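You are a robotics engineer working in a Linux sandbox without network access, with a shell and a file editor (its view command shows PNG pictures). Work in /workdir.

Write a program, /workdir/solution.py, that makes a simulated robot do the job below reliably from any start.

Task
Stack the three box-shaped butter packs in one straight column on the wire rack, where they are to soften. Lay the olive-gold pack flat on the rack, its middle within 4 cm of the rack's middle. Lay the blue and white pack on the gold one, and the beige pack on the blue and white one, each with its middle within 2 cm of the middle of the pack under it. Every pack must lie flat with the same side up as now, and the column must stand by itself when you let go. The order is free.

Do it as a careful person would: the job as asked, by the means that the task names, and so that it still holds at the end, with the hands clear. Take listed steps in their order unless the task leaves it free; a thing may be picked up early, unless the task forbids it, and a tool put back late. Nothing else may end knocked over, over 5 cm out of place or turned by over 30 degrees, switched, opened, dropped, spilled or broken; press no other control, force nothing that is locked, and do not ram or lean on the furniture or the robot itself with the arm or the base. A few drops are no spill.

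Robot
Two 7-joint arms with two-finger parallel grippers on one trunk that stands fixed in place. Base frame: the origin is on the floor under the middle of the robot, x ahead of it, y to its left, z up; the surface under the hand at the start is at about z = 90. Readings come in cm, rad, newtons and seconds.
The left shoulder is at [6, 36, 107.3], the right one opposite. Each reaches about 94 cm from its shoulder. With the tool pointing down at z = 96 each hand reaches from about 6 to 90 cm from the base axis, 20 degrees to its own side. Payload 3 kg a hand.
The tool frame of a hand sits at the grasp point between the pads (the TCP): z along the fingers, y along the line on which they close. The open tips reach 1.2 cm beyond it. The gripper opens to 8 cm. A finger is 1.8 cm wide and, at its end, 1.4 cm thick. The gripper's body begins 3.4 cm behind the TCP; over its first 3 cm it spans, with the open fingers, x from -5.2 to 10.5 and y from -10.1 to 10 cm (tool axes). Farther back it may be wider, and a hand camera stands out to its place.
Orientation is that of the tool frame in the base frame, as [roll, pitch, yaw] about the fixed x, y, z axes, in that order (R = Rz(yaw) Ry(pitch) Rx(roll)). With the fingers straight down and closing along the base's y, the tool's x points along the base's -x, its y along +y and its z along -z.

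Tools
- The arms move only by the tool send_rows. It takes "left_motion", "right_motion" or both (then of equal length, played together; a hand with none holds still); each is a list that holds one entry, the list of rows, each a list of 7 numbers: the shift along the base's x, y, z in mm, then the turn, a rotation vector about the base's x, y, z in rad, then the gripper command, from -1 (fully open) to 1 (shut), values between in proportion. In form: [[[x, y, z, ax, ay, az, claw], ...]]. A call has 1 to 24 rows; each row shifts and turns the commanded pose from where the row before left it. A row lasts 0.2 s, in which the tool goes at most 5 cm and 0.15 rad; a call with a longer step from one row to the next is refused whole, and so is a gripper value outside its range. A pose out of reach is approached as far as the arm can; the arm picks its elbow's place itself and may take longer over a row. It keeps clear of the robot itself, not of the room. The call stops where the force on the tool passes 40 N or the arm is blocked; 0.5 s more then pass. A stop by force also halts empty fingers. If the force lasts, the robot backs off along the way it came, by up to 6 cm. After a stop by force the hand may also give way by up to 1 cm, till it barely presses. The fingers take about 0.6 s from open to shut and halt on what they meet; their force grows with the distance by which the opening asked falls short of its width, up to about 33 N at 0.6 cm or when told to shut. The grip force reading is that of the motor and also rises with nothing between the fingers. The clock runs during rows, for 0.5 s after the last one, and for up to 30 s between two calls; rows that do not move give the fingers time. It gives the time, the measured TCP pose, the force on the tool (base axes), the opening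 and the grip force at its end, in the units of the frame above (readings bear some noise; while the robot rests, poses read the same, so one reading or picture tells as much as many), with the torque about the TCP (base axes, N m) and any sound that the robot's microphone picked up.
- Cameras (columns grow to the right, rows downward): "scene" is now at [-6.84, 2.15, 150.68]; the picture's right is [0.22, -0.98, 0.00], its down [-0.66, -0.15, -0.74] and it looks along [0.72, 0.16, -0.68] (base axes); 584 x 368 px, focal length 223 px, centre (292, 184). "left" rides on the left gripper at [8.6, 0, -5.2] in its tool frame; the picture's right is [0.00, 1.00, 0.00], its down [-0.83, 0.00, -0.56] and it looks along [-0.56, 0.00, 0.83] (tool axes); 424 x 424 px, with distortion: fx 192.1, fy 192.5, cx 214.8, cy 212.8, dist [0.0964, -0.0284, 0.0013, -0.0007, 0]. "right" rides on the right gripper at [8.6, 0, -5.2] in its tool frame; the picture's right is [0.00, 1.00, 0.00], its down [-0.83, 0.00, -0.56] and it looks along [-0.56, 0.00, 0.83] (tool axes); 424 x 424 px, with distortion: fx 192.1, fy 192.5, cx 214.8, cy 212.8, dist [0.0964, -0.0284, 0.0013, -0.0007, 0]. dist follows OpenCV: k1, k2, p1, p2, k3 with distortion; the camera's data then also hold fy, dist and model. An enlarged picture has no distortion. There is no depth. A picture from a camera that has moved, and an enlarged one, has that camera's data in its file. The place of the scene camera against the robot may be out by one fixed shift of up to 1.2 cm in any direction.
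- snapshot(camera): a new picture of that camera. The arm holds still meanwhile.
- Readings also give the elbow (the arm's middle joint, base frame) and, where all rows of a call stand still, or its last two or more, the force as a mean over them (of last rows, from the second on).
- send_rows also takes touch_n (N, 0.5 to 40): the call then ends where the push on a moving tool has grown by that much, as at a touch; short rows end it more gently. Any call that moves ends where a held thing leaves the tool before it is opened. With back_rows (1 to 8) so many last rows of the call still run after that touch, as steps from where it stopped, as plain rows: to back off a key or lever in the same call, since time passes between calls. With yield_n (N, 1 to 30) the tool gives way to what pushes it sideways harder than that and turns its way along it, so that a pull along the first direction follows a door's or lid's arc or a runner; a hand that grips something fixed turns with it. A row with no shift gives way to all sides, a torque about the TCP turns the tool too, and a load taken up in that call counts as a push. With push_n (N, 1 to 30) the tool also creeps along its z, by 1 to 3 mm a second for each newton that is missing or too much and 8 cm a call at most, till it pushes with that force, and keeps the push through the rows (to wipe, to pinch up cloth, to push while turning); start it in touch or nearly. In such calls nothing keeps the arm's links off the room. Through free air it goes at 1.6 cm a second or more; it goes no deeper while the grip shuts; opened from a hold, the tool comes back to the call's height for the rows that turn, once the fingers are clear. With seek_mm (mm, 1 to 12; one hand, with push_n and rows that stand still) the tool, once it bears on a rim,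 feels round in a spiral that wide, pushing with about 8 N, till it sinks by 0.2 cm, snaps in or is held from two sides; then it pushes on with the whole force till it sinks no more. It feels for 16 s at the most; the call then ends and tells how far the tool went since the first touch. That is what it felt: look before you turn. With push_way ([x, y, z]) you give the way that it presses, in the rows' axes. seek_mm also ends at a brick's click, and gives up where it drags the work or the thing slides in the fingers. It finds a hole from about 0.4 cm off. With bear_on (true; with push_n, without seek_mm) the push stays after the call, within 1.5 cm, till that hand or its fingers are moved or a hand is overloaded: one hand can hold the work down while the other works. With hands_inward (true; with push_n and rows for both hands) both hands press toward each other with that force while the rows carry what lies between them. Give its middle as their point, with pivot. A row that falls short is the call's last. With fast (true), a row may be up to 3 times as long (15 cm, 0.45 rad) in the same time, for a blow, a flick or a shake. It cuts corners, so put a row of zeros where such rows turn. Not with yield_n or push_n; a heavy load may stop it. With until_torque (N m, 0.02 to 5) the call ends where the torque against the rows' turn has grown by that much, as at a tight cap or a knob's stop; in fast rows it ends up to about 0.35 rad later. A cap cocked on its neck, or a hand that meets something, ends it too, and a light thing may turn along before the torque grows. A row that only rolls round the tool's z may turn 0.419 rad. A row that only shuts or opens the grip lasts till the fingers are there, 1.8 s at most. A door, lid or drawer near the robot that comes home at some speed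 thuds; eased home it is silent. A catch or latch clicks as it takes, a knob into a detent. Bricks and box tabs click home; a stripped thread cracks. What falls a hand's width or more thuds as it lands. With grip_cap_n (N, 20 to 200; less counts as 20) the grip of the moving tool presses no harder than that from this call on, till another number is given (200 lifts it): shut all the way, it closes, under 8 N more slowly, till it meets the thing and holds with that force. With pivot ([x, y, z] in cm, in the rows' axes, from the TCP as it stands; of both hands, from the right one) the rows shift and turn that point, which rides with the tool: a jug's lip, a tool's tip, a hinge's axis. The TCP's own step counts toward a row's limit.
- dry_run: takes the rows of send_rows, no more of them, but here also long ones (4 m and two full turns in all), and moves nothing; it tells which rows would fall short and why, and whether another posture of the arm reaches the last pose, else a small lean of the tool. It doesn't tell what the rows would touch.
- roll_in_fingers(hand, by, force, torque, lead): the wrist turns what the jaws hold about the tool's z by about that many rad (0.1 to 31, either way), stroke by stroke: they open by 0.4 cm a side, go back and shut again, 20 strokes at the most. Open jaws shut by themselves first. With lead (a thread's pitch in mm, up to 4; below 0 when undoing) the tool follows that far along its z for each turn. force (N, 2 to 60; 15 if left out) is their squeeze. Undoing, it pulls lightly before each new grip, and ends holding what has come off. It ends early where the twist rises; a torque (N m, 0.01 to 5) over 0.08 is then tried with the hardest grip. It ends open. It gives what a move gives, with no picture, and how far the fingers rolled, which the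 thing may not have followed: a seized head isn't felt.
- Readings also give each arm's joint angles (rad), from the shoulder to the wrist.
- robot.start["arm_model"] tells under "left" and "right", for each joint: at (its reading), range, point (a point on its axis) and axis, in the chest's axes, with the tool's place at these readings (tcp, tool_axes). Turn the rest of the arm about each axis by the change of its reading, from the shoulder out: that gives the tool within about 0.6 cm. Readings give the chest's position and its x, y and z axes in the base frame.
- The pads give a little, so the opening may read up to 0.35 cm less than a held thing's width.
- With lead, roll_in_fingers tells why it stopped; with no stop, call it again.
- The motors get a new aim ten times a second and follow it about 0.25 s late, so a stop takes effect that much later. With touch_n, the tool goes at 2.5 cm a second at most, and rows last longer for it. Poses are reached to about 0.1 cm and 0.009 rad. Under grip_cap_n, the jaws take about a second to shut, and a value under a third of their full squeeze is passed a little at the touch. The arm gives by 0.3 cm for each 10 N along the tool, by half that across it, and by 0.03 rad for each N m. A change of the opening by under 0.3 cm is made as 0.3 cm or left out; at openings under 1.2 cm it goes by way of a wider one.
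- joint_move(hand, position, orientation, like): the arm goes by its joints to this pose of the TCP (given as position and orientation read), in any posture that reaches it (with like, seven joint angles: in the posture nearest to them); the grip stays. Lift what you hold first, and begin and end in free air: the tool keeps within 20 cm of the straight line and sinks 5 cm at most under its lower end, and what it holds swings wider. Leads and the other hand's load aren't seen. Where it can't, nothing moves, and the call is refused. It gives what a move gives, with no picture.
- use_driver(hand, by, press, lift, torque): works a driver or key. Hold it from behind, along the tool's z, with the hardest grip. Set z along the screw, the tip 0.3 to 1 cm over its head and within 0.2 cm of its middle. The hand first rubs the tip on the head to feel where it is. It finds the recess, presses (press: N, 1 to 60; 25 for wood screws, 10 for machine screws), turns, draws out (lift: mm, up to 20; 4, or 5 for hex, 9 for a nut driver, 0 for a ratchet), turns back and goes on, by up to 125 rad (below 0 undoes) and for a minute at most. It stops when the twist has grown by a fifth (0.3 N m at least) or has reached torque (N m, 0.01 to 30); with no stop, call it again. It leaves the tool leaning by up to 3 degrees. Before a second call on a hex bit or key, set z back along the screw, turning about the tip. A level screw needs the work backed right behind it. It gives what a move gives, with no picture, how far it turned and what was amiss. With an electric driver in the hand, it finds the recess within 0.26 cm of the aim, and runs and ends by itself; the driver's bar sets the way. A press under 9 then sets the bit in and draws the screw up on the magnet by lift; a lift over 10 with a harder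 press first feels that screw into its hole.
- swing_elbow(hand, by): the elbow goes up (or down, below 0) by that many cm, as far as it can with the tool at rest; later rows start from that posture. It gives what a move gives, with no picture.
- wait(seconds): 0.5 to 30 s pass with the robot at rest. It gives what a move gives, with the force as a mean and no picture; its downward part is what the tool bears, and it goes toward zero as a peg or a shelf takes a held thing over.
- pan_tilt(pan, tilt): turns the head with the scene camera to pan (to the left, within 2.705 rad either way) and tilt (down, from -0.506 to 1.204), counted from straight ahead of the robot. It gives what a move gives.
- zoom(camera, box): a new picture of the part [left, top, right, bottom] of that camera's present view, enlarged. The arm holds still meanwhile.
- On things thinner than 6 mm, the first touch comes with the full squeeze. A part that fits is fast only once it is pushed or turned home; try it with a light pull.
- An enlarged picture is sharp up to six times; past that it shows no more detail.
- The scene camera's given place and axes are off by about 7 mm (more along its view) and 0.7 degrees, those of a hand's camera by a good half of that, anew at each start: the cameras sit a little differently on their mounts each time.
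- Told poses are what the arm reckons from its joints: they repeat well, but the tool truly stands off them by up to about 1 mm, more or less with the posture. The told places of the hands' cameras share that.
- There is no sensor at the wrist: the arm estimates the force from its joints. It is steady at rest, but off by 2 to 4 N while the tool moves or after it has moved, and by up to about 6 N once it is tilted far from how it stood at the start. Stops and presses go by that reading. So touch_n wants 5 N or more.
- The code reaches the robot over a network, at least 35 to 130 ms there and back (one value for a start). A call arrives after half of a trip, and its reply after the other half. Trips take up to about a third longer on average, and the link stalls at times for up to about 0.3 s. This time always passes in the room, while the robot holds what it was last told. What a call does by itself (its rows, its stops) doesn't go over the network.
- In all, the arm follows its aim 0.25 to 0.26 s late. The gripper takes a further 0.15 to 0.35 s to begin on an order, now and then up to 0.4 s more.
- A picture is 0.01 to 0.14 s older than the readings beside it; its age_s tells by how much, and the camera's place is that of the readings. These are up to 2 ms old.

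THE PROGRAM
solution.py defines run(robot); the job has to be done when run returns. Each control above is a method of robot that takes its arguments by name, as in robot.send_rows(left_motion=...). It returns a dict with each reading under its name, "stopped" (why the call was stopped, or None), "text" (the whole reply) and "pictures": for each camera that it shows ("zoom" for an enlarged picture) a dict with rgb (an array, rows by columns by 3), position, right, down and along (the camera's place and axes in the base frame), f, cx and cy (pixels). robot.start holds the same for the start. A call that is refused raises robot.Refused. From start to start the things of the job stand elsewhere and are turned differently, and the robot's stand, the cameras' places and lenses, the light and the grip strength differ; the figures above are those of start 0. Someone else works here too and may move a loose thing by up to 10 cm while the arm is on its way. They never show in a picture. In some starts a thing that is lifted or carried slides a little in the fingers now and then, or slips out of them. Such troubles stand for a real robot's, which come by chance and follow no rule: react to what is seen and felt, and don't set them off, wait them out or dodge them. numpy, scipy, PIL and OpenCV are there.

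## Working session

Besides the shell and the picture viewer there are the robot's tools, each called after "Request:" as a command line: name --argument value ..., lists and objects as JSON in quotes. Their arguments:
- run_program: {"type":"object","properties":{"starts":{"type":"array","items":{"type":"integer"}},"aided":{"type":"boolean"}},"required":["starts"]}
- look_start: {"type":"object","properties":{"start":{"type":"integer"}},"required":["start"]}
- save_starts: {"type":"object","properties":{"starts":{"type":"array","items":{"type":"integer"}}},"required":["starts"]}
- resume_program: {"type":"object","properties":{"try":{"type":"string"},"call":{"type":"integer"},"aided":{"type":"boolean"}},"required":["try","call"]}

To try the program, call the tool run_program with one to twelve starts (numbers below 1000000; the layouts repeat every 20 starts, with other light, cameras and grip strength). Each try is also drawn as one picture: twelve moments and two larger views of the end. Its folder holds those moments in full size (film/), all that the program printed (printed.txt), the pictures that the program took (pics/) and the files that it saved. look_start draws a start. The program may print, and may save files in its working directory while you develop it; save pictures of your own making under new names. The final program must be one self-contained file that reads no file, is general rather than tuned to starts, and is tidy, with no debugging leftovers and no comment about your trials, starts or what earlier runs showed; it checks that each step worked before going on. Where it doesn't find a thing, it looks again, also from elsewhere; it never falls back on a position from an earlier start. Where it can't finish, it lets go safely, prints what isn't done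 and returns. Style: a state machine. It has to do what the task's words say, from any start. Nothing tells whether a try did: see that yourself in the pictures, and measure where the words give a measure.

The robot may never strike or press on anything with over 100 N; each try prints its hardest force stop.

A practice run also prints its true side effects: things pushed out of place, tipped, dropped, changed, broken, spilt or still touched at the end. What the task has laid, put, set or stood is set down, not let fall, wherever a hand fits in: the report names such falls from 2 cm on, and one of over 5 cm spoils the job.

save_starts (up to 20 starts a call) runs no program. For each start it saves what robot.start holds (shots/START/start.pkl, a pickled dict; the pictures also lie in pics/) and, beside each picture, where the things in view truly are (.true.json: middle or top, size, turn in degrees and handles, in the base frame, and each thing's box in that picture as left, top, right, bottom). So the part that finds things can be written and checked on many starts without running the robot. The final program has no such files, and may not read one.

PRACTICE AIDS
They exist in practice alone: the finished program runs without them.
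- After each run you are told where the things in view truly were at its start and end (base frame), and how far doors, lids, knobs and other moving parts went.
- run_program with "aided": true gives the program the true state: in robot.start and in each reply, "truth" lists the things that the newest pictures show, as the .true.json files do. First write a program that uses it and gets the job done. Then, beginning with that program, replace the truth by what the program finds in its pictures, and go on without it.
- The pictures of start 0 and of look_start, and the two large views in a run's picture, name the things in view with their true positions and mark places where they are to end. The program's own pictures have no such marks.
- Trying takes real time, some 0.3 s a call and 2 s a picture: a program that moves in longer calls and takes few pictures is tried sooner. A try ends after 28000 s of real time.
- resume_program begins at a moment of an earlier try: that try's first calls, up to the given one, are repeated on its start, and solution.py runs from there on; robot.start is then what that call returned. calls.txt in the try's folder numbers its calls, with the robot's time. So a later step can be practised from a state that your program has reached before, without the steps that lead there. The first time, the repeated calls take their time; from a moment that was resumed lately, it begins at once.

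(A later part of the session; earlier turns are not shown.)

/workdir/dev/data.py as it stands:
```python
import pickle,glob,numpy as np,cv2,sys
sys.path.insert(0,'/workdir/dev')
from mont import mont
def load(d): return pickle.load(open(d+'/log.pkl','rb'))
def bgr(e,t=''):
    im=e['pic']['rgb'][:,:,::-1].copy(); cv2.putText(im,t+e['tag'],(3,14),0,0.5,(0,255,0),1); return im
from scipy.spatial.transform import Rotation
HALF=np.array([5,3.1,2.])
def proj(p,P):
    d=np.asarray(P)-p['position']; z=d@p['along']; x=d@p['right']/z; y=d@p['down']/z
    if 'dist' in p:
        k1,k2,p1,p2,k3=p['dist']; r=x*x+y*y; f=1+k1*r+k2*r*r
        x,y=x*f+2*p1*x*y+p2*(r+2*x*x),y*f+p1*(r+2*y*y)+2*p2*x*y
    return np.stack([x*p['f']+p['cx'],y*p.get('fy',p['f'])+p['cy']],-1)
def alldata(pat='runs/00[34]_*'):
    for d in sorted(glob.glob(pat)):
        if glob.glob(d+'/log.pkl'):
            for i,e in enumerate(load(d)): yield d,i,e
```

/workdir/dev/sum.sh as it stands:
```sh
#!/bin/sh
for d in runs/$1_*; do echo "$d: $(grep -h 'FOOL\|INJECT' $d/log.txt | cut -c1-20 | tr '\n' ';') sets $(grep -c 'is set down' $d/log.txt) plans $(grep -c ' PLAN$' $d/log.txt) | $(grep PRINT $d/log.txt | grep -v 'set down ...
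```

```bash
cd /workdir && dev/sum.sh 024; grep -v '  fit\|truth' runs/024_start307/log.txt | cut -c1-260 | sed -n 1,200p
```

```text
runs/024_start300:  sets 3 plans 9 |  1 carry: stopped in row 7 (left hand): the held thing le; 1 carry: stopped in row 6 (right hand): the held thing l; 1 carry: the beige pack slipped out of the fingers; 1 carry: stopped in row 10 (right hand): the held thing ; 1 carry: stopped in row 6 (left hand): the held thing le; 1 The column stands on the rack.;
runs/024_start301:  sets 3 plans 8 |  1 carry: stopped in row 7 (right hand): the held thing l; 1 carry: stopped in row 5 (right hand): the held thing l; 1 The column stands on the rack.;
runs/024_start302:  sets 3 plans 4 |  1 The column stands on the rack.;
runs/024_start303:  sets 3 plans 11 |  1 carry: stopped in row 4 (right hand): the held thing l; 1 carry: stopped in row 17 (right hand): the held thing ; 1 The column stands on the rack.;
runs/024_start304:  sets 4 plans 6 |  1 The column stands on the rack.;
runs/024_start305:  sets 3 plans 4 |  1 The column stands on the rack.;
runs/024_start306:  sets 3 plans 4 |  1 The column stands on the rack.;
runs/024_start307:  sets 7 plans 17 |  1 The column stands on the rack.;
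runs/024_start308:  sets 3 plans 8 |  1 grasp: the gold pack is not squarely between the finge; 1 Sliding the gold pack to where it can be gripped.; 1 The column stands on the rack.;
runs/024_start309:  sets 3 plans 4 |  1 The column stands on the rack.;
runs/024_start310:  sets 3 plans 6 |  1 carry: stopped in row 4 (left hand): the held thing le; 1 The column stands on the rack.;
runs/024_start311:  sets 3 plans 5 |  1 The column stands on the rack.;
   pic 0
   0.0 SURVEY
    parked left drift [-0.09 -0.36 -0.13  0.25 -0.03  0.11 -0.2 ] JM
    parked right drift [-0.14 -0.2  -0.24  0.3  -0.07 -0.1  -0.35] JM
   pic 1
    {'gold': '(57.6,-4.4,92.0 y89 t0)', 'blue': '(70.5,-4.3,92.0 y91 t0)', 'beige': '(83.4,-4.0,92.0 y93 t0)'} rack (70.3,16.1,90.9 y177 t0) turn [0. 0. 0.] missing set()
    cpu 3.7
   5.6 CALIBRATE
   pic 2
    {'gold': '(56.1,-5.0,92.0 y90 t0)', 'blue': '(68.9,-5.0,92.0 y91 t0)', 'beige': '(82.0,-5.1,92.0 y89 t0)'} rack (70.3,16.1,90.9 y177 t0) turn [-0.3  0.6 -0.4] missing set()
  13.1 SURVEY
    parked right drift [-0.16 -0.2  -0.21  0.3  -0.07 -0.1  -0.35] JM
   pic 3
    {'gold': '(56.4,-5.0,92.0 y89 t0)', 'blue': '(69.0,-5.0,92.0 y92 t0)', 'beige': '(81.3,-4.9,92.0 y92 t0)'} rack (68.7,15.0,90.9 y177 t0) turn [-0.3  0.6 -0.4] missing set()
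  17.4 PLAN
    gold left [56.4,-5.0,92.3 h-91 l0] -> [68.7,15.0,94.1 h-90 l0] onto None slides False cost 0.89
  17.4 APPROACH
   pic 4
    {'gold': '(57.7,-14.5,92.0 y90 t0)', 'blue': '(69.0,-5.0,92.0 y92 t0)', 'beige': '(81.3,-4.9,92.0 y92 t0)'} rack (68.7,15.0,90.9 y177 t0) turn [-0.3  0.6 -0.4] missing set()
  23.2 PLAN
    gold left [57.7,-14.5,92.3 h-90 l0] -> [68.7,15.0,94.1 h-90 l0] onto None slides False cost 0.44
  23.2 APPROACH
   pic 5
    {'gold': '(57.8,-14.4,92.0 y90 t0)', 'blue': '(69.0,-5.0,92.0 y92 t0)', 'beige': '(81.3,-4.9,92.0 y92 t0)'} rack (68.7,15.0,90.9 y177 t0) turn [-0.3  0.6 -0.4] missing set()
  25.2 GRASP
    send [57.7,-14.3,92.3 h-90 l-0] {'touch_n': 8} None F [0.4, 0.7, 0.0] op 8.0
   pic 6
    held [-0.1  -0.    0.32] -0.1 cam [ 0.15 -0.   -0.22] goal (68.7,15.0,93.8 y90 t0)
  31.4 CARRY
  36.2 ALIGN
   pic 7
    held [-0.07  0.    0.22] -0.1 cam [ 0.15 -0.   -0.22] goal (68.7,15.0,93.8 y90 t0)
  36.2 SET_DOWN
    send [68.7,15.1,94.1 h-90 l-0] {'touch_n': 6} stopped in row 11 (left hand): the force on the tool changed by as much as was asked; the commanded pose now l F [1.7, 0.8, -2.4] op 6.19
PRINT The gold pack is set down at x = 68.7, y = 15.0.
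  43.3 SURVEY
    parked left drift [-0.2  -0.36 -0.03  0.25  0.01  0.11 -0.23] JM
   pic 8
    {'gold': '(68.5,14.5,93.8 y91 t0)', 'blue': '(68.9,-5.0,92.0 y90 t0)', 'beige': '(81.3,-4.9,92.0 y92 t0)'} rack (68.8,15.1,90.9 y176 t0) turn [-0.3  0.6 -0.4] missing set()
  47.1 PLAN
    blue left [68.9,-5.0,92.3 h-90 l0] -> [68.5,14.5,98.1 h-89 l0] onto gold slides False cost 0.89
  47.1 APPROACH
   pic 9
    {'gold': '(68.5,14.5,93.8 y91 t0)', 'blue': '(69.2,-4.5,92.0 y90 t0)', 'beige': '(81.3,-4.9,92.0 y92 t0)'} rack (68.8,15.1,90.9 y176 t0) turn [-0.3  0.6 -0.4] missing set()
  52.5 PLAN
    blue left [69.2,-4.5,92.3 h-90 l0] -> [68.5,14.5,98.1 h-89 l0] onto gold slides False cost 0.27
  52.5 APPROACH
   pic 10
    {'gold': '(68.5,14.5,93.8 y91 t0)', 'blue': '(69.2,-4.5,92.0 y90 t0)', 'beige': '(81.3,-4.9,92.0 y92 t0)'} rack (68.8,15.1,90.9 y176 t0) turn [-0.3  0.6 -0.4] missing set()
  54.0 GRASP
    send [69.3,-4.4,92.3 h-89 l0] {'touch_n': 8} None F [0.3, 0.3, -1.4] op 8.0
   pic 11
    held [-0.17 -0.    0.33] -0.3 cam [ 0.07 -0.   -0.11] goal (68.5,14.5,97.8 y91 t0)
  60.5 CARRY
  64.3 ALIGN
   pic 12
    held [-0.16  0.    0.53] -0.3 cam [ 0.07 -0.   -0.11] goal (68.6,15.1,97.8 y90 t0)
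  64.3 SET_DOWN
    send [68.7,15.4,98.1 h-90 l-0] {'touch_n': 6} stopped in row 12 (left hand): the force on the tool changed by as much as was asked; the commanded pose now l F [-1.0, 0.2, -3.6] op 6.19
PRINT The blue pack is set down at x = 68.7, y = 15.2.
  70.7 SURVEY
    parked left drift [-0.3  -0.36  0.06  0.25  0.05  0.11 -0.27] JM
   pic 13
    {'gold': '(68.1,14.2,93.8 y85 t0)', 'blue': '(68.4,14.5,97.8 y90 t0)', 'beige': '(81.4,-4.7,92.0 y90 t0)'} rack (68.8,15.2,90.9 y176 t0) turn [-0.3  0.6 -0.4] missing set()
  74.5 PLAN
    beige right [81.4,-4.7,93.0 h90 l20] -> [68.4,14.5,102.8 h90 l20] onto blue slides False cost 2.37
  74.5 APPROACH
   pic 14
    {'gold': '(68.1,14.2,93.8 y85 t0)', 'blue': '(68.4,14.5,97.8 y90 t0)', 'beige': '(81.8,-5.5,92.0 y86 t0)'} rack (68.8,15.2,90.9 y176 t0) turn [-0.3  0.6 -0.4] missing set()
  80.8 PLAN
    beige right [81.8,-5.5,93.0 h86 l20] -> [68.4,14.5,102.8 h90 l20] onto blue slides False cost 1.44
  80.8 APPROACH
   pic 15
    {'gold': '(68.1,14.2,93.8 y85 t0)', 'blue': '(68.4,14.5,97.8 y90 t0)', 'beige': '(81.8,-5.2,92.0 y88 t0)'} rack (68.8,15.2,90.9 y176 t0) turn [-0.3  0.6 -0.4] missing set()
  82.4 GRASP
    send [81.7,-5.1,92.9 h88 l20] {'touch_n': 8} None F [-2.0, 0.2, -0.5] op 8.0
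   pic 16
    held [ 0.39 -0.    0.77] 20.0 cam [ 0.25  0.   -0.37] goal (68.4,14.5,101.8 y90 t0)
  89.3 CARRY
  94.5 ALIGN
   pic 17
    held [0.37 0.   0.82] 20.0 cam [ 0.25  0.   -0.37] goal (68.7,14.3,101.8 y90 t0)
  94.5 SET_DOWN
    send [68.8,14.4,102.7 h90 l20] {'touch_n': 6} stopped in row 11 (right hand): the force on the tool changed by as much as was asked; the commanded pose now  F [-1.9, 0.9, -3.2] op 6.21
PRINT The beige pack is set down at x = 68.7, y = 14.3.
 100.8 SURVEY
    parked right drift [-0.15 -0.2  -0.22  0.3  -0.07 -0.1  -0.35] JM
   pic 18
    {'gold': '(68.1,14.7,93.8 y87 t0)', 'blue': '(73.6,15.4,93.8 y93 t0)', 'beige': '(68.2,14.2,101.8 y94 t0)'} rack (68.9,15.1,90.9 y176 t0) turn [-0.3  0.6 -0.4] missing set()
    cpu 3.9
 105.0 PLAN
    beige left [68.2,14.2,102.1 h-86 l0] -> [61.0,-5.0,92.3 h-90 l0] onto None slides False cost 0.73
 105.0 APPROACH
   pic 19
    {'gold': '(68.1,14.7,93.8 y87 t0)', 'blue': '(73.6,15.4,93.8 y93 t0)', 'beige': '(68.8,15.0,101.8 y90 t0)'} rack (68.9,15.1,90.9 y176 t0) turn [-0.3  0.6 -0.4] missing set()
 112.8 PLAN
    beige left [68.8,15.0,102.1 h-90 l0] -> [61.0,-5.0,92.3 h-90 l0] onto None slides False cost 0.32
 112.8 APPROACH
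   pic 20
    {'gold': '(68.1,14.7,93.8 y87 t0)', 'blue': '(73.6,15.4,93.8 y93 t0)', 'beige': '(68.9,15.0,101.8 y90 t0)'} rack (68.9,15.1,90.9 y176 t0) turn [-0.3  0.6 -0.4] missing set()
 114.6 GRASP
    send [68.9,14.9,102.1 h-90 l0] {'touch_n': 8} None F [1.8, 1.3, -1.1] op 8.0
   pic 21
    held [ 0.09 -0.    0.31] 0.2 cam [ 0.24 -0.   -0.35] goal (61.0,-5.0,92.0 y90 t0)
 120.9 CARRY
 125.0 ALIGN
   pic 22
    held [ 0.24  0.   -0.15] 0.2 cam [ 0.24 -0.   -0.35] goal (61.0,-5.0,92.0 y90 t0)
 125.0 SET_DOWN
    send [61.0,-5.3,92.4 h-90 l0] {'touch_n': 6} stopped in row 9 (left hand): the force on the tool changed by as much as was asked; the commanded pose now li F [1.0, -1.4, -0.6] op 6.19
    send [61.0,-5.3,92.3 h-90 l1] {'touch_n': 6} stopped in row 3 (left hand): the force on the tool changed by as much as was asked; the commanded pose now li F [0.5, -0.5, 0.0] op 6.19
PRINT The beige pack is set down at x = 61.0, y = -5.0.
 133.4 SURVEY
    parked left drift [-0.21 -0.35 -0.02  0.25  0.01  0.11 -0.23] JM
   pic 23
    {'gold': '(68.1,14.7,93.8 y87 t0)', 'blue': '(73.9,15.4,93.8 y91 t0)', 'beige': '(61.2,-5.6,92.0 y91 t0)'} rack (68.8,15.2,90.9 y176 t0) turn [-0.3  0.6 -0.4] missing {'gold'}
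 137.2 SEARCH
   pic 24
    {'gold': '(68.1,14.7,93.8 y88 t0)', 'blue': '(73.9,15.4,93.8 y91 t0)', 'beige': '(61.2,-5.6,92.0 y91 t0)'} rack (68.8,15.2,90.9 y176 t0) turn [-0.3  0.6 -0.4] missing set()
 141.8 PLAN
 141.8 INSPECT
    parked left drift [-0.2  -0.36 -0.04  0.25  0.02  0.1  -0.24] JM
   pic 25
 149.7 PLAN
    beige left [60.6,-5.8,92.3 h-90 l0] -> [68.3,14.5,102.1 h-90 l0] onto blue slides False cost 0.90
 149.7 APPROACH
    parked right drift [-0.18 -0.2  -0.21  0.31 -0.06 -0.1  -0.36] JM
   pic 26
    {'gold': '(68.1,14.7,93.8 y88 t0)', 'blue': '(68.3,14.5,97.8 y90 t0)', 'beige': '(61.2,-5.1,92.0 y89 t0)'} rack (68.8,15.2,90.9 y176 t0) turn [-0.3  0.6 -0.4] missing set()
 158.5 PLAN
    beige left [61.2,-5.1,92.3 h-91 l0] -> [68.3,14.5,102.1 h-90 l0] onto blue slides False cost 0.31
 158.5 APPROACH
   pic 27
    {'gold': '(68.1,14.7,93.8 y88 t0)', 'blue': '(68.3,14.5,97.8 y90 t0)', 'beige': '(61.2,-5.1,92.0 y90 t0)'} rack (68.8,15.2,90.9 y176 t0) turn [-0.3  0.6 -0.4] missing set()
 159.9 GRASP
    send [61.2,-5.2,92.3 h-90 l0] {'touch_n': 8} None F [0.9, 0.0, -0.3] op 8.0
   pic 28
    held [-0.07 -0.    0.3 ] 0.2 cam [ 0.08 -0.   -0.12] goal (68.3,14.5,101.8 y90 t0)
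 166.1 CARRY
 170.3 ALIGN
   pic 29
    held [-0.16  0.    0.57] 0.2 cam [ 0.08 -0.   -0.12] goal (68.6,15.2,101.8 y89 t0)
 170.3 SET_DOWN
    send [68.6,15.3,102.1 h-90 l0] {'touch_n': 6} stopped in row 12 (left hand): the force on the tool changed by as much as was asked; the commanded pose now l F [0.4, -0.2, -3.2] op 6.19
PRINT The beige pack is set down at x = 68.6, y = 15.2.
 177.1 SURVEY
    parked left drift [-0.29 -0.36  0.04  0.25  0.05  0.12 -0.27] JM
   pic 30
    {'gold': '(68.1,14.7,93.8 y88 t0)', 'blue': '(73.6,15.4,93.8 y93 t0)', 'beige': '(68.1,14.3,101.8 y93 t0)'} rack (68.9,15.2,90.9 y176 t0) turn [-0.3  0.6 -0.4] missing {'gold'}
    cpu 4.4
 180.9 SEARCH
   pic 31
    {'gold': '(68.0,14.8,93.8 y88 t0)', 'blue': '(73.6,15.4,93.8 y93 t0)', 'beige': '(68.1,14.3,101.8 y93 t0)'} rack (68.9,15.2,90.9 y176 t0) turn [-0.3  0.6 -0.4] missing set()
 187.2 PLAN
    beige left [68.1,14.3,102.1 h-87 l0] -> [61.0,-5.0,92.3 h-90 l-0] onto None slides False cost 0.61
 187.2 APPROACH
   pic 32
    {'gold': '(68.0,14.8,93.8 y88 t0)', 'blue': '(73.6,15.4,93.8 y93 t0)', 'beige': '(68.8,15.3,101.8 y89 t0)'} rack (68.9,15.2,90.9 y176 t0) turn [-0.3  0.6 -0.4] missing set()
 192.9 PLAN
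    beige left [68.8,15.3,102.1 h-91 l0] -> [61.0,-5.0,92.3 h-90 l-0] onto None slides False cost 0.32
 192.9 APPROACH
   pic 33
    {'gold': '(68.0,14.8,93.8 y88 t0)', 'blue': '(73.6,15.4,93.8 y93 t0)', 'beige': '(68.8,15.3,101.8 y89 t0)'} rack (68.9,15.2,90.9 y176 t0) turn [-0.3  0.6 -0.4] missing set()
 194.6 GRASP
    send [68.8,15.3,102.1 h-91 l-0] {'touch_n': 8} None F [-0.2, 0.0, -0.1] op 8.0
   pic 34
    held [0.05 0.   0.36] -0.2 cam [ 0.26 -0.   -0.38] goal (61.0,-5.0,92.0 y90 t0)
 201.2 CARRY
 205.4 ALIGN
   pic 35
    held [ 0.21  0.   -0.06] 6.1 cam [ 0.26 -0.   -0.38] goal (61.0,-5.0,92.0 y90 t0)
 205.4 SET_DOWN
    send [61.1,-5.2,92.5 h-90 l6] {'touch_n': 6} stopped in row 9 (left hand): the force on the tool changed by as much as was asked; the commanded pose now li F [-0.1, -0.7, -0.1] op 6.19
    send [61.1,-5.2,92.4 h-90 l7] {'touch_n': 6} stopped in row 4 (left hand): the force on the tool changed by as much as was asked; the commanded pose now li F [-0.3, 0.0, 1.2] op 6.19
PRINT The beige pack is set down at x = 61.1, y = -5.0.
 213.7 SURVEY
    parked left drift [-0.25 -0.36  0.01  0.25  0.03  0.11 -0.26] JM
   pic 36
    {'gold': '(68.0,14.8,93.8 y88 t0)', 'blue': '(73.8,15.4,93.8 y91 t0)', 'beige': '(61.2,-5.6,92.0 y91 t0)'} rack (68.8,15.1,90.9 y176 t0) turn [-0.3  0.6 -0.4] missing {'gold'}
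 217.5 SEARCH
   pic 37
    {'gold': '(68.1,14.6,93.8 y88 t0)', 'blue': '(73.8,15.4,93.8 y91 t0)', 'beige': '(61.2,-5.6,92.0 y91 t0)'} rack (68.8,15.1,90.9 y176 t0) turn [-0.3  0.6 -0.4] missing set()
 222.0 PLAN
 222.0 INSPECT
   pic 38
 226.2 PLAN
    beige left [60.2,-5.6,92.3 h-91 l0] -> [68.1,14.9,102.1 h-91 l0] onto blue slides False cost 0.70
 226.2 APPROACH
   pic 39
    {'gold': '(68.1,14.6,93.8 y88 t0)', 'blue': '(68.1,14.9,97.8 y89 t0)', 'beige': '(61.3,-5.1,92.0 y90 t0)'} rack (68.8,15.1,90.9 y176 t0) turn [-0.3  0.6 -0.4] missing set()
 230.1 PLAN
    beige left [61.3,-5.1,92.3 h-90 l0] -> [68.1,14.9,102.1 h-91 l0] onto blue slides False cost 0.32
 230.1 APPROACH
   pic 40
    {'gold': '(68.1,14.6,93.8 y88 t0)', 'blue': '(68.1,14.9,97.8 y89 t0)', 'beige': '(61.2,-5.0,92.0 y90 t0)'} rack (68.8,15.1,90.9 y176 t0) turn [-0.3  0.6 -0.4] missing set()
 231.4 GRASP
    send [61.3,-4.9,92.3 h-90 l0] {'touch_n': 8} None F [1.2, -0.4, -0.2] op 8.0
   pic 41
    held [-0.25 -0.    0.29] 0.2 cam [ 0.07 -0.   -0.1 ] goal (68.1,14.9,101.8 y89 t0)
 237.6 CARRY
```

```bash
cd /workdir && grep -v 'truth' runs/024_start308/log.txt | cut -c1-260 | sed -n 1,130p
```

```text
   pic 0
   0.0 SURVEY
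    parked left drift [-0.12 -0.1  -0.23  0.25 -0.08 -0.14 -0.32] JM
    parked right drift [-0.09 -0.4  -0.14  0.45 -0.02 -0.06 -0.21] JM
   pic 1
     fit rack n20 (58.6,18.7,90.1 y-175 t0) s0.89 q0.89 v1.00
     fit rack n20 (54.9,13.1,86.5 y94 t0) s0.66 q0.65 v1.00
     fit rack n20 (58.6,18.8,90.1 y5 t0) s0.89 q0.89 v1.00
     fit rack n20 (58.5,18.8,90.2 y5 t0) s0.89 q0.89 v1.00
     fit gold n20 (45.5,-4.3,92.0 y90 t0) s0.84 q0.86 v1.00
     fit gold n13 (45.5,-1.1,92.0 y90 t0) s0.61 q0.63 v1.00
     fit gold n20 (77.2,51.3,92.0 y20 t0) s0.53 q0.54 v1.00
     fit gold n20 (65.6,54.9,92.0 y31 t0) s0.48 q0.49 v0.86
     fit gold n1 (43.9,-4.2,93.8 y90 t0) s0.81 q0.84 v1.00
     fit gold n1 (45.4,-4.4,92.2 y91 t2) s0.83 q0.86 v1.00
     fit blue n20 (58.5,-4.3,92.0 y91 t0) s0.91 q0.92 v1.00
     fit blue n20 (78.9,50.9,92.0 y64 t0) s0.44 q0.46 v1.00
     fit blue n20 (110.8,22.8,92.0 y94 t0) s0.52 q0.56 v0.81
     fit blue n20 (59.4,-28.8,92.0 y91 t0) s0.38 q0.41 v1.00
     fit blue n1 (54.0,-3.9,96.0 y90 t0) s0.78 q0.83 v1.00
     fit blue n1 (58.5,-4.3,92.0 y91 t0) s0.91 q0.92 v1.00
     fit beige n20 (71.5,-4.2,92.0 y90 t0) s0.85 q0.86 v1.00
     fit beige n20 (77.6,51.4,92.0 y16 t0) s0.75 q0.78 v1.00
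     fit beige n20 (59.5,-28.8,92.0 y91 t0) s0.60 q0.64 v1.00
     fit beige n8 (81.9,54.9,92.0 y26 t0) s0.66 q0.69 v1.00
     fit beige n1 (44.8,-4.2,96.0 y87 t0) s0.42 q0.46 v1.00
     fit beige n1 (56.4,-3.9,96.0 y90 t0) s0.55 q0.59 v1.00
    {'gold': '(45.5,-4.3,92.0 y90 t0)', 'blue': '(58.5,-4.3,92.0 y91 t0)', 'beige': '(71.5,-4.2,92.0 y90 t0)'} rack (57.8,18.5,90.9 y5 t0) turn [0. 0. 0.] missing set()
   5.3 CALIBRATE
   pic 2
     fit gold n1 (45.6,-5.3,92.0 y91 t0) s0.85 q0.87 v1.00
     fit blue n1 (58.3,-5.5,92.0 y91 t0) s0.90 q0.91 v1.00
     fit beige n1 (71.1,-5.5,92.0 y89 t0) s0.78 q0.80 v1.00
    {'gold': '(45.6,-5.3,92.0 y91 t0)', 'blue': '(58.3,-5.5,92.0 y91 t0)', 'beige': '(71.1,-5.5,92.0 y89 t0)'} rack (57.8,18.5,90.9 y5 t0) turn [-0.5  0.1 -0.5] missing set()
  10.8 SURVEY
    parked right drift [-0.09 -0.4  -0.14  0.45 -0.02 -0.06 -0.22] JM
   pic 3
     fit rack n1 (58.9,17.6,89.6 y4 t0) s0.89 q0.88 v1.00
     fit gold n1 (45.3,-5.3,92.0 y90 t0) s0.84 q0.86 v1.00
     fit blue n1 (58.3,-5.5,92.0 y91 t0) s0.91 q0.92 v1.00
     fit beige n1 (71.2,-5.4,92.0 y90 t0) s0.85 q0.86 v1.00
    {'gold': '(45.3,-5.3,92.0 y90 t0)', 'blue': '(58.3,-5.5,92.0 y91 t0)', 'beige': '(71.2,-5.4,92.0 y90 t0)'} rack (57.5,17.3,90.9 y4 t0) turn [-0.5  0.1 -0.5] missing set()
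  14.1 PLAN
    gold left [45.3,-5.3,92.3 h-90 l0] -> [57.5,17.3,94.1 h-90 l0] onto None slides False cost 0.90
  14.1 APPROACH
   pic 4
     fit gold n1 (46.1,-4.8,92.0 y92 t0) s0.69 q0.73 v1.00
    {'gold': '(46.1,-4.8,92.0 y92 t0)', 'blue': '(58.3,-5.5,92.0 y91 t0)', 'beige': '(71.2,-5.4,92.0 y90 t0)'} rack (57.5,17.3,90.9 y4 t0) turn [-0.5  0.1 -0.5] missing set()
  18.6 PLAN
    gold left [46.1,-4.8,92.3 h-88 l0] -> [57.5,17.3,94.1 h-90 l0] onto None slides False cost 0.34
  18.6 APPROACH
   pic 5
     fit gold n1 (46.0,-4.8,92.0 y90 t0) s0.71 q0.74 v1.00
    {'gold': '(46.0,-4.8,92.0 y90 t0)', 'blue': '(58.3,-5.5,92.0 y91 t0)', 'beige': '(71.2,-5.4,92.0 y90 t0)'} rack (57.5,17.3,90.9 y4 t0) turn [-0.5  0.1 -0.5] missing set()
  19.9 GRASP
    send [46.0,-4.9,92.3 h-90 l0] {'touch_n': 8} None F [1.0, 0.7, 1.9] op 8.0
   pic 6
     fit gold n1 (45.7,-8.0,93.6 y90 t0) s0.39 q0.42 v0.40
PRINT grasp: the gold pack is not squarely between the fingers
  23.8 RECOVER
  26.1 SURVEY
    parked left drift [-0.15 -0.1  -0.2   0.25 -0.08 -0.15 -0.32] JM
   pic 7
     fit rack n1 (58.9,17.6,89.6 y4 t0) s0.89 q0.88 v1.00
     fit gold n1 (49.6,-12.1,92.0 y95 t0) s0.79 q0.82 v1.00
     fit blue n1 (58.3,-5.4,92.0 y91 t0) s0.87 q0.92 v0.91
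     fit beige n1 (71.3,-5.4,92.0 y90 t0) s0.85 q0.86 v1.00
    {'gold': '(49.6,-12.1,92.0 y95 t0)', 'blue': '(58.3,-5.4,92.0 y91 t0)', 'beige': '(71.3,-5.4,92.0 y90 t0)'} rack (57.5,17.3,90.9 y4 t0) turn [-0.5  0.1 -0.5] missing set()
  29.9 PLAN
    gold right [49.0,-12.1,95.3 h-16 l0] -> [45.0,-12.1,95.3 h-16 l0] onto None slides True cost 0.39
  29.9 APPROACH
   pic 8
     fit gold n1 (49.7,-11.6,92.0 y97 t0) s0.78 q0.83 v1.00
    {'gold': '(49.7,-11.6,92.0 y97 t0)', 'blue': '(58.3,-5.4,92.0 y91 t0)', 'beige': '(71.3,-5.4,92.0 y90 t0)'} rack (57.5,17.3,90.9 y4 t0) turn [-0.5  0.1 -0.5] missing set()
  33.7 SLIDE
PRINT Sliding the gold pack to where it can be gripped.
    send [49.1,-11.6,95.2 h-16 l-0] {'touch_n': 5} stopped in row 9 (right hand): the force on the tool changed by as much as was asked; the commanded pose now l F [-0.6, 0.5, -0.1] op 0.0
    send [45.3,-11.5,95.2 h-16 l0] {'push_n': 8, 'push_way': [0, 0, -1]} None F [2.6, 1.1, 9.0] op 0.0
  44.1 SURVEY
    parked right drift [-0.07 -0.4  -0.15  0.45 -0.02 -0.06 -0.2 ] JM
   pic 9
     fit rack n1 (59.0,17.6,89.5 y4 t0) s0.89 q0.88 v1.00
     fit gold n1 (45.8,-12.2,92.0 y92 t0) s0.81 q0.83 v1.00
     fit blue n1 (58.3,-5.5,92.0 y91 t0) s0.91 q0.92 v1.00
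     fit beige n1 (71.2,-5.4,92.0 y90 t0) s0.85 q0.86 v1.00
    {'gold': '(45.8,-12.2,92.0 y92 t0)', 'blue': '(58.3,-5.5,92.0 y91 t0)', 'beige': '(71.2,-5.4,92.0 y90 t0)'} rack (57.5,17.3,90.9 y4 t0) turn [-0.5  0.1 -0.5] missing set()
  46.9 PLAN
    gold left [45.8,-12.2,92.3 h-88 l0] -> [57.5,17.3,94.1 h-90 l0] onto None slides False cost 1.03
  46.9 APPROACH
   pic 10
     fit gold n1 (46.6,-11.6,92.0 y93 t0) s0.71 q0.73 v1.00
    {'gold': '(46.6,-11.6,92.0 y93 t0)', 'blue': '(58.3,-5.5,92.0 y91 t0)', 'beige': '(71.2,-5.4,92.0 y90 t0)'} rack (57.5,17.3,90.9 y4 t0) turn [-0.5  0.1 -0.5] missing set()
  51.8 PLAN
    gold left [46.6,-11.6,92.3 h-87 l0] -> [57.5,17.3,94.1 h-90 l0] onto None slides False cost 0.40
  51.8 APPROACH
   pic 11
     fit gold n1 (46.5,-11.7,92.0 y92 t0) s0.71 q0.74 v1.00
    {'gold': '(46.5,-11.7,92.0 y92 t0)', 'blue': '(58.3,-5.5,92.0 y91 t0)', 'beige': '(71.2,-5.4,92.0 y90 t0)'} rack (57.5,17.3,90.9 y4 t0) turn [-0.5  0.1 -0.5] missing set()
  53.2 GRASP
    send [46.5,-11.7,92.3 h-87 l0] {'touch_n': 8} None F [0.1, 2.3, 2.5] op 8.0
   pic 12
     fit gold n1 (46.2,-11.5,92.9 y92 t0) s0.64 q0.79 v0.72
    held [-0.43 -0.    0.26] 0.3 cam [-0.63  0.    0.92] goal (57.5,17.3,93.8 y90 t0)
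  59.1 CARRY
  63.9 ALIGN
   pic 13
     fit gold n1 (57.4,17.3,96.9 y90 t1) s0.65 q0.72 v0.79
    held [-0.42 -0.    0.35] 0.3 cam [-0.63  0.    0.92] goal (57.5,17.3,93.8 y90 t0)
  63.9 SET_DOWN
    send [57.5,17.7,94.1 h-90 l0] {'touch_n': 6} stopped in row 12 (left hand): the force on the tool changed by as much as was asked; the commanded pose now l F [0.4, 0.5, 0.3] op 6.19
PRINT The gold pack is set down at x = 57.5, y = 17.3.
  70.5 SURVEY
    parked left drift [-0.3  -0.1  -0.08  0.25 -0.01 -0.15 -0.38] JM
   pic 14
     fit rack n1 (58.9,17.7,89.6 y4 t0) s0.89 q0.88 v1.00
     fit gold n1 (56.7,17.1,93.8 y91 t0) s0.83 q0.85 v1.00
     fit blue n1 (58.3,-5.5,92.0 y91 t0) s0.91 q0.92 v1.00
     fit beige n1 (71.2,-5.5,92.0 y91 t0) s0.85 q0.86 v1.00
    {'gold': '(56.7,17.1,93.8 y91 t0)', 'blue': '(58.3,-5.5,92.0 y91 t0)', 'beige': '(71.2,-5.5,92.0 y91 t0)'} rack (57.5,17.3,90.9 y4 t0) turn [-0.5  0.1 -0.5] missing set()
  74.2 PLAN
    blue left [58.3,-5.5,92.3 h-89 l0] -> [56.7,17.1,98.1 h-89 l0] onto gold slides False cost 0.89
  74.2 APPROACH
   pic 15
     fit blue n1 (58.8,-5.2,92.0 y90 t0) s0.91 q0.92 v1.00
    {'gold': '(56.7,17.1,93.8 y91 t0)', 'blue': '(58.8,-5.2,92.0 y90 t0)', 'beige': '(71.2,-5.5,92.0 y91 t0)'} rack (57.5,17.3,90.9 y4 t0) turn [-0.5  0.1 -0.5] missing set()
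  78.7 GRASP
    send [58.6,-5.2,92.3 h-89 l-0] {'touch_n': 8} None F [0.3, 0.5, 1.7] op 8.0
   pic 16
     fit blue n1 (58.8,-5.2,92.1 y90 t0) s0.80 q0.87 v0.85
    held [-0.06  0.    0.38] -0.0 cam [-0.66  0.    0.97] goal (56.7,17.1,97.8 y91 t0)
```

```bash
cd /workdir && grep -v 'truth' runs/024_start307/log.txt | cut -c1-260 | awk '/pic 18$/,/PLAN/' | head -70; grep -v 'truth' runs/024_start307/log.txt | cut -c1-260 | awk '/pic 23$/,/pic 26/' | head -120; cat dev/t_replay.py; cat dev/common.py; diff src_v16/d_scene.py src/d_scene.py
```

```text
   pic 18
     fit rack n1 (71.7,15.7,88.7 y176 t0) s0.82 q0.90 v0.85
     fit beige n1 (68.2,14.2,101.8 y94 t0) s0.80 q0.82 v1.00
     fit beige n1 (81.1,16.3,93.8 y92 t0) s0.58 q0.82 v0.41
     fit beige n1 (78.1,14.2,94.6 y111 t9) s0.54 q0.72 v0.44
     fit blue n1 (68.0,14.4,97.8 y95 t0) s0.55 q0.77 v0.31
     fit blue n1 (73.0,16.9,93.8 y79 t0) s0.47 q0.62 v0.16
     fit blue n1 (69.4,15.5,95.2 y104 t17) s0.50 q0.81 v0.19
     fit gold n1 (68.1,14.8,93.8 y88 t0) s0.54 q0.60 v0.80
     fit blue n1 (68.4,14.4,97.8 y87 t0) s0.58 q0.86 v0.39
     fit blue n20 (77.9,19.1,92.0 y9 t0) s0.52 q0.71 v0.36
     fit blue n5 (81.3,18.6,92.0 y87 t0) s0.47 q0.67 v0.17
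     fit blue n20 (62.5,-29.4,92.0 y91 t0) s0.38 q0.41 v1.00
     fit blue n20 (87.9,48.5,92.0 y131 t0) s0.43 q0.45 v1.00
     fit blue n10 (70.2,12.9,97.8 y4 t0) s0.53 q0.75 v0.35
     fit blue n20 (55.7,-27.1,97.8 y90 t0) s0.36 q0.38 v1.00
     fit blue n20 (79.4,43.9,97.8 y130 t0) s0.43 q0.46 v1.00
     fit blue n20 (80.7,43.9,97.8 y70 t0) s0.40 q0.42 v1.00
     fit blue n1 (68.4,14.4,97.8 y88 t0) s0.58 q0.86 v0.39
     fit blue n1 (62.4,13.6,105.8 y91 t0) s0.47 q0.51 v1.00
     fit blue n1 (75.5,13.4,93.8 y1 t0) s0.54 q0.75 v0.36
     fit blue n1 (73.6,15.4,93.8 y93 t0) s0.59 q0.84 v0.39
     fit blue n1 (73.6,15.4,93.8 y93 t0) s0.59 q0.84 v0.40
     fit gold n1 (68.3,14.7,93.8 y85 t0) s0.54 q0.60 v0.79
     fit gold n20 (86.4,48.1,92.0 y23 t0) s0.46 q0.48 v1.00
     fit gold n20 (84.2,19.3,92.0 y15 t0) s0.47 q0.58 v0.17
     fit gold n12 (84.2,19.3,92.0 y16 t0) s0.47 q0.59 v0.17
     fit gold n20 (66.9,53.5,92.0 y42 t0) s0.44 q0.46 v0.94
     fit gold n20 (82.6,44.4,93.8 y43 t0) s0.44 q0.47 v1.00
     fit gold n20 (81.1,18.8,93.8 y16 t0) s0.47 q0.65 v0.15
     fit gold n20 (67.0,47.6,93.8 y117 t0) s0.42 q0.44 v1.00
     fit gold n20 (72.2,52.2,93.8 y53 t0) s0.41 q0.43 v1.00
     fit gold n1 (75.0,16.5,97.8 y32 t0) s0.46 q0.61 v0.12
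     fit gold n1 (63.9,13.9,97.8 y94 t0) s0.53 q0.58 v0.76
     fit gold n1 (62.4,13.5,105.8 y91 t0) s0.39 q0.42 v1.00
     fit gold n1 (79.1,17.9,93.8 y98 t0) s0.46 q0.26 v0.07
     fit gold n1 (74.0,14.7,95.3 y93 t35) s0.46 q0.42 v0.01
     fit gold n1 (68.1,14.7,93.8 y87 t0) s0.54 q0.60 v0.73
     fit gold n1 (63.9,13.9,97.8 y94 t0) s0.53 q0.58 v0.76
     fit gold n1 (66.1,14.3,95.5 y95 t45 UP-y) s0.61 q0.73 v0.77
    {'gold': '(68.1,14.7,93.8 y87 t0)', 'blue': '(73.6,15.4,93.8 y93 t0)', 'beige': '(68.2,14.2,101.8 y94 t0)'} rack (68.9,15.1,90.9 y176 t0) turn [-0.3  0.6 -0.4] missing set()
    cpu 3.9
 105.0 PLAN
   pic 23
     fit rack n1 (71.9,15.7,88.4 y176 t0) s0.87 q0.86 v1.00
     fit gold n1 (68.1,14.5,93.8 y88 t0) s0.53 q0.58 v0.86
     fit gold n1 (62.7,13.8,97.8 y91 t0) s0.50 q0.52 v1.00
     fit gold n1 (65.9,14.4,95.6 y95 t45 UP-y) s0.62 q0.67 v1.00
     fit blue n1 (73.9,15.4,93.8 y91 t0) s0.85 q0.88 v1.00
     fit beige n1 (61.2,-5.6,92.0 y91 t0) s0.87 q0.88 v1.00
     fit gold n1 (68.1,14.7,93.8 y87 t0) s0.52 q0.57 v0.86
     fit gold n20 (61.1,-5.5,92.0 y89 t0) s0.50 q0.38 v0.29
     fit gold n20 (86.3,48.1,92.0 y23 t0) s0.45 q0.47 v1.00
     fit gold n20 (75.1,14.7,92.0 y92 t0) s0.50 q0.62 v0.19
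     fit gold n20 (68.4,50.8,92.0 y113 t0) s0.41 q0.42 v1.00
     fit gold n20 (59.0,-5.4,93.8 y89 t0) s0.46 q0.48 v1.00
     fit gold n20 (82.8,46.7,93.8 y114 t0) s0.43 q0.46 v1.00
     fit gold n20 (73.4,51.5,93.8 y28 t0) s0.43 q0.44 v1.00
     fit gold n20 (73.8,14.7,93.8 y91 t0) s0.52 q0.38 v0.28
     fit gold n1 (68.1,14.0,97.8 y57 t0) s0.37 q0.39 v1.00
     fit gold n1 (56.2,-5.4,96.0 y89 t0) s0.42 q0.44 v1.00
     fit gold n1 (61.1,-5.4,92.0 y90 t0) s0.50 q0.39 v0.22
     fit gold n1 (59.0,-5.4,93.8 y89 t0) s0.46 q0.48 v1.00
     fit gold n1 (59.5,-5.5,93.6 y87 t31) s0.44 q0.47 v0.85
     fit gold n1 (74.2,15.5,93.8 y59 t0) s0.45 q0.38 v0.36
     fit gold n1 (68.3,14.2,95.3 y50 t16) s0.40 q0.44 v1.00
     fit gold n1 (62.7,13.8,97.8 y91 t0) s0.50 q0.52 v1.00
     fit gold n1 (66.0,14.4,95.6 y95 t45 UP-y) s0.62 q0.67 v1.00
    {'gold': '(68.1,14.7,93.8 y87 t0)', 'blue': '(73.9,15.4,93.8 y91 t0)', 'beige': '(61.2,-5.6,92.0 y91 t0)'} rack (68.8,15.2,90.9 y176 t0) turn [-0.3  0.6 -0.4] missing {'gold'}
 137.2 SEARCH
   pic 24
     fit gold n1 (68.1,14.7,93.8 y88 t0) s0.55 q0.61 v0.74
     fit gold n1 (64.4,15.6,97.8 y82 t0) s0.46 q0.48 v1.00
     fit gold n1 (66.0,15.1,95.6 y82 t45 UP-y) s0.63 q0.67 v1.00
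     fit gold n1 (68.1,14.7,93.8 y88 t0) s0.55 q0.61 v0.74
     fit gold n20 (88.2,50.8,92.0 y20 t0) s0.50 q0.53 v0.92
     fit gold n20 (61.0,-6.6,92.0 y90 t0) s0.50 q0.37 v0.22
     fit gold n20 (72.0,49.5,92.0 y28 t0) s0.44 q0.46 v0.80
     fit gold n20 (78.1,53.1,92.0 y29 t0) s0.45 q0.46 v0.61
     fit gold n20 (69.1,49.7,93.8 y33 t0) s0.44 q0.45 v0.65
     fit gold n20 (61.5,-5.5,93.8 y174 t0) s0.47 q0.47 v0.52
     fit gold n20 (84.4,48.5,93.8 y23 t0) s0.47 q0.49 v0.92
     fit gold n20 (82.2,39.0,93.8 y49 t0) s0.45 q0.42 v0.32
     fit gold n1 (64.4,15.7,97.8 y82 t0) s0.46 q0.48 v1.00
     fit gold n1 (67.6,-7.9,96.0 y90 t0) s0.46 q0.12 v0.00
     fit gold n1 (84.4,48.5,93.8 y23 t0) s0.47 q0.49 v0.92
     fit gold n1 (68.1,14.7,93.8 y88 t0) s0.55 q0.61 v0.74
     fit gold n1 (64.4,15.6,97.8 y82 t0) s0.46 q0.48 v1.00
     fit gold n1 (66.0,15.1,95.6 y82 t45 UP-y) s0.63 q0.67 v1.00
    {'gold': '(68.1,14.7,93.8 y88 t0)', 'blue': '(73.9,15.4,93.8 y91 t0)', 'beige': '(61.2,-5.6,92.0 y91 t0)'} rack (68.8,15.2,90.9 y176 t0) turn [-0.3  0.6 -0.4] missing set()
 141.8 PLAN
 141.8 INSPECT
    parked left drift [-0.2  -0.36 -0.04  0.25  0.02  0.1  -0.24] JM
   pic 25
     fit blue n1 (70.6,16.4,93.8 y99 t0) s0.55 q0.76 v0.44
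     fit blue n1 (68.3,14.5,97.8 y90 t0) s0.79 q0.86 v0.80
     fit blue n1 (70.3,16.3,95.6 y-61 t38 UP+y) s0.72 q0.80 v1.00
     fit beige n1 (60.6,-5.8,92.0 y90 t0) s0.68 q0.87 v0.64
 149.7 PLAN
    beige left [60.6,-5.8,92.3 h-90 l0] -> [68.3,14.5,102.1 h-90 l0] onto blue slides False cost 0.90
 149.7 APPROACH
    parked right drift [-0.18 -0.2  -0.21  0.31 -0.06 -0.1  -0.36] JM
   pic 26
from common import *
import sys
def P(p): return f'({p.centre[0]:.1f},{p.centre[1]:.1f},{p.centre[2]:.1f} y{p.yaw/DEG:.0f} t{p.tilt/DEG:.0f})'
def one(d):
    out=[];n=0
    for i,e in enumerate(load(d)):
        if e['tag']!='survey' or not e['scene'] or i<4: continue
        T={k:Pose(*v) for k,v in pickle.loads(e['scene']).items()}
        s=Scene(); s.rack=T['rack']; s.packs={k:T[k] for k in ORDER}; s.missing=set(); before=s.to_do()
        s.update(View(e['pic'],e['shift'],e['turn']),('rack',*ORDER)); n+=1
        if s.to_do()!=before or s.missing: out.append((d,i,before,s.to_do(),s.missing,{k:P(T[k])+'>'+P(s.packs[k]) for k in ORDER}))
    return n,out
if __name__=='__main__':
    R=mp.Pool(2).map(one,sorted(glob.glob(sys.argv[1])))
    print(sum(r[0] for r in R),'surveys')
    for r in R:
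        for o in r[1]: print(*o)
from data import *
import time,multiprocessing as mp
cv2.setNumThreads(1)
exec(''.join(open(f'src/{f}.py').read() for f in('a_head','b_vision','c_arm','d_scene','e_plan','f_job')))
np.set_printoptions(suppress=True,linewidth=200,precision=2)
def tp(t): return Pose.flat(*t['centre'],np.radians(t['yaw']))
def tool_pose(e):
    s=e['cam']; return Pose(np.array(e['r'][s+'_position']),Rotation.from_euler('xyz',e['r'][s+'_orientation']).as_matrix())
def hand_blocks(tool,opening):
    parts=[((0,0,-6),(3.2,11,2.6))]
    for side in(-1,1):
        parts+=[((0,side*(opening/2+1.0),-0.3),(1.1,1.0,1.6)),((0,side*(opening/2+3),-2.4),(1.1,2.6,1.0))]
    return [(tool@Pose(np.array(c,float),np.eye(3)),np.array(h,float)) for c,h in parts]
def view_of(e,turn=np.eye(3)):
    v=View(e['pic'],0.,turn)
    if e['cam']!='scene': v.hide(hand_blocks(tool_pose(e),e['r'][e['cam']+'_opening']))
    return v
def und(pic):
    rgb=np.ascontiguousarray(pic['rgb'])
    if 'dist' in pic:
        K=np.array([[pic['f'],0,pic['cx']],[0,pic['fy'],pic['cy']],[0,0,1]]); rgb=cv2.undistort(rgb,K,np.array(pic['dist'],float))
    return rgb[:,:,::-1].copy()
def draw(im,v,pose,half,col):
    C=grid([-1,1],[-1,1],[-1,1]); P=v.project(pose.to_outer(C*half))[0]
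    for i in range(8):
        for j in range(i):
            if np.abs(C[i]-C[j]).sum()==2: cv2.line(im,tuple(np.round(P[i]*16).astype(int).tolist()),tuple(np.round(P[j]*16).astype(int).tolist()),col,1,cv2.LINE_AA,4)
def gray(a): return cv2.cvtColor((np.clip(a,0,1)*255).astype(np.uint8),cv2.COLOR_GRAY2BGR)
OLD=sorted(glob.glob('runs/00[346]_*'))
6a7,8
> LIES = [np.roll(np.eye(3), by, axis=1) for by in range(3)]  # flat, on an end, on a side
> HALF_TURNS = [np.diag(signs) for signs in grid([1, -1], [1, -1], [1, -1]) if signs.prod() > 0]
39a42
>         self.labels = {}  # each pack's print, as it first showed
40a44
>         self.fallen = set()  # these may lie with any side up
56c60,61
<             self._note(name, self._find_pack(view, name, everywhere=False))
---
>             if name not in self.fallen & self.missing:
>                 self._note(name, self._find_pack(view, name, everywhere=False))
60a66,71
>     def note_fall(self, name, pose):
>         """Notes that the pack fell from this pose, so that it has to be sought afresh."""
>         self.packs[name] = lying_at(pose, self.terrain(name).height(pose.centre[None])[0])
>         self.fallen.add(name)
>         self.missing.add(name)
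> 
76c87
<             fits += search(match, z, spread=spread)
---
>             fits += search(match, TABLE_Z, spread=spread)
82c93,94
<         match = PackMatch(view, name, others)
---
>         any_side_up = name in self.fallen and (everywhere or last.tumbled)
>         match = PackMatch(view, name, others, any_side_up)
91,92c103,105
<             levels = {TABLE_Z + PACK_HALF[2]} | ({round(last.centre[2], 1)} if last else set())
<             fits += [found for z in levels for found in search(match, z)]
---
>             floors = {TABLE_Z} | ({round(last.centre[2] - half_height(last), 1)} if last else set())
>             for floor, lie in itertools.product(floors, LIES if any_side_up else LIES[:1]):
>                 fits += search(match, floor, lie)
95,101c108,135
<         fits = [self._settle(match, name, found) for found in sorted(fits, key=merit)[-3:]]
<         best = max(fits, key=merit, default=None)
<         return best.pose if best and merit(best) > (FAIR_FIT if everywhere else GOOD_FIT) else None
< 
<     def _support(self, name, pose):
<         """The heights of what is under a pack and close round it."""
<         return self.terrain(name, below=pose.centre[2] + 2).height(pose.to_outer(WIDE_SOLE)).round(1)
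---
>         fits = [self._settle(match, name, found) for axis in range(3)
>                 for found in sorted((one for one in fits if one.pose.up[axis]), key=merit)[-3:]]
>         fits = [found for found in fits if merit(found) > (FAIR_FIT if everywhere else GOOD_FIT)]
>         if not fits:
>             return None
>         if name in self.fallen:
>             labelled = [(merit(found), *self._with_label(match, name, found.pose)) for found in fits]
>             return max(labelled, key=lambda one: one[0] + 0.15 * min(one[2], 0.8) - 0.02 * one[1].tumbled)[1]
>         pose = max(fits, key=merit).pose
>         if self.labels.get(name) is None:
>             self.labels[name] = match.print_on(pose)
>         return pose
> 
>     def _with_label(self, match, name, pose):
>         """Tells the label from the underside by the print, or else by how the pack lay before.
> 
>         Gives the pose with its z at the label, and how strongly the print shows.
>         """
>         options, share = [Pose(pose.centre, pose.axes @ turn) for turn in HALF_TURNS], 0.0
>         pattern, label = match.print_on(pose), self.labels.get(name)
>         if pattern is not None and label is not None:
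>             share = share_of_print(pattern, label)
>             options = [one for one in options if (one.to_inner(match.view.place)[2] > 0) == (share > 0.25)]
>         return max(options, key=lambda one: (one.axes * self.packs[name].axes).sum()), share
> 
>     def _support(self, name, pose, scale=WIDE):
>         """The heights of what is under a pack's sole, enlarged by the scale."""
>         return self.terrain(name, below=pose.centre[2] + half_height(pose)).height(sole(pose, scale)).round(1)
105,112c139,149
<         pose, view = found.pose, match.view
<         support, flat = self._support(name, pose), Pose.flat(*pose.centre, pose.yaw)
<         levels = set(support + PACK_HALF[2])
<         if name in self.packs and self.packs[name].tilt < 0.01:
<             levels.add(round(self.packs[name].centre[2], 1))
<         best = max((found if abs(z - pose.centre[2]) < 0.1 and pose.tilt < 0.01
<                     else fit(match, [view.at_height(flat, z)], (1.5, 1.5, 0, 0, 0, 0.15)) for z in sorted(levels)),
<                    key=lambda one: one.score)
---
>         pose, last = found.pose, self.packs.get(name)
>         support, flat, rise = self._support(name, pose), pose.squared(), half_height(pose)
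>         kept = {round(last.centre[2], 1)} if last and last.tilt < 0.01 and name not in self.fallen else set()
> 
>         def on_level(z):
>             same = abs(z - pose.centre[2]) < 0.1 and pose.tilt < 0.01
>             one = found if same else fit(match, [match.view.at_height(flat, z)], (1.5, 1.5, 0, 0, 0, 0.15))
>             rests = z in kept or abs(self._support(name, one.pose, 0.5).max() + rise - z) < 0.5
>             return one.score - (0 if rests else 0.1), one
> 
>         best = max(map(on_level, sorted(kept.union((support + rise).round(1)))), key=lambda pair: pair[0])[1]
121c158
<         uphill = unit((support - support.mean()) @ flat.to_outer(SOLE) * LEVEL)
---
>         uphill = unit((support - support.mean()) @ sole(flat) * LEVEL)
123c160,161
<         seed = match.view.at_height(Pose(flat.centre, tip @ flat.axes), support.min() + 2.5 + 0.4 * np.ptp(support))
---
>         z = support.min() + half_height(flat) + 0.5 + 0.4 * np.ptp(support)
>         seed = match.view.at_height(Pose(flat.centre, tip @ flat.axes), z)
126c164,165
<         propped = np.cov(self._support(name, found.pose), found.pose.to_outer(SOLE)[:, 2])[0, 1] > 0.05
---
>         under = np.maximum(self._support(name, found.pose), support.min())
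>         propped = np.cov(under, sole(found.pose)[:, 2])[0, 1] > 0.05
143c182
<                 and pose.centre[2] > pack.centre[2] + 1.5 and area.height(pose.to_outer(SOLE)).max() > TABLE_Z]
---
>                 and pose.centre[2] > pack.centre[2] + 1.5 and area.height(sole(pose)).max() > TABLE_Z]
146c185
<         if self.missing & {name, "rack"}:
---
>         if self.missing & {name, "rack"} or self.packs[name].tumbled:
164c203
<             around = terrain.height(Pose.flat(*spot, 0, yaw).to_outer(WIDE_SOLE))
---
>             around = terrain.height(sole(Pose.flat(*spot, 0, yaw), WIDE))
```

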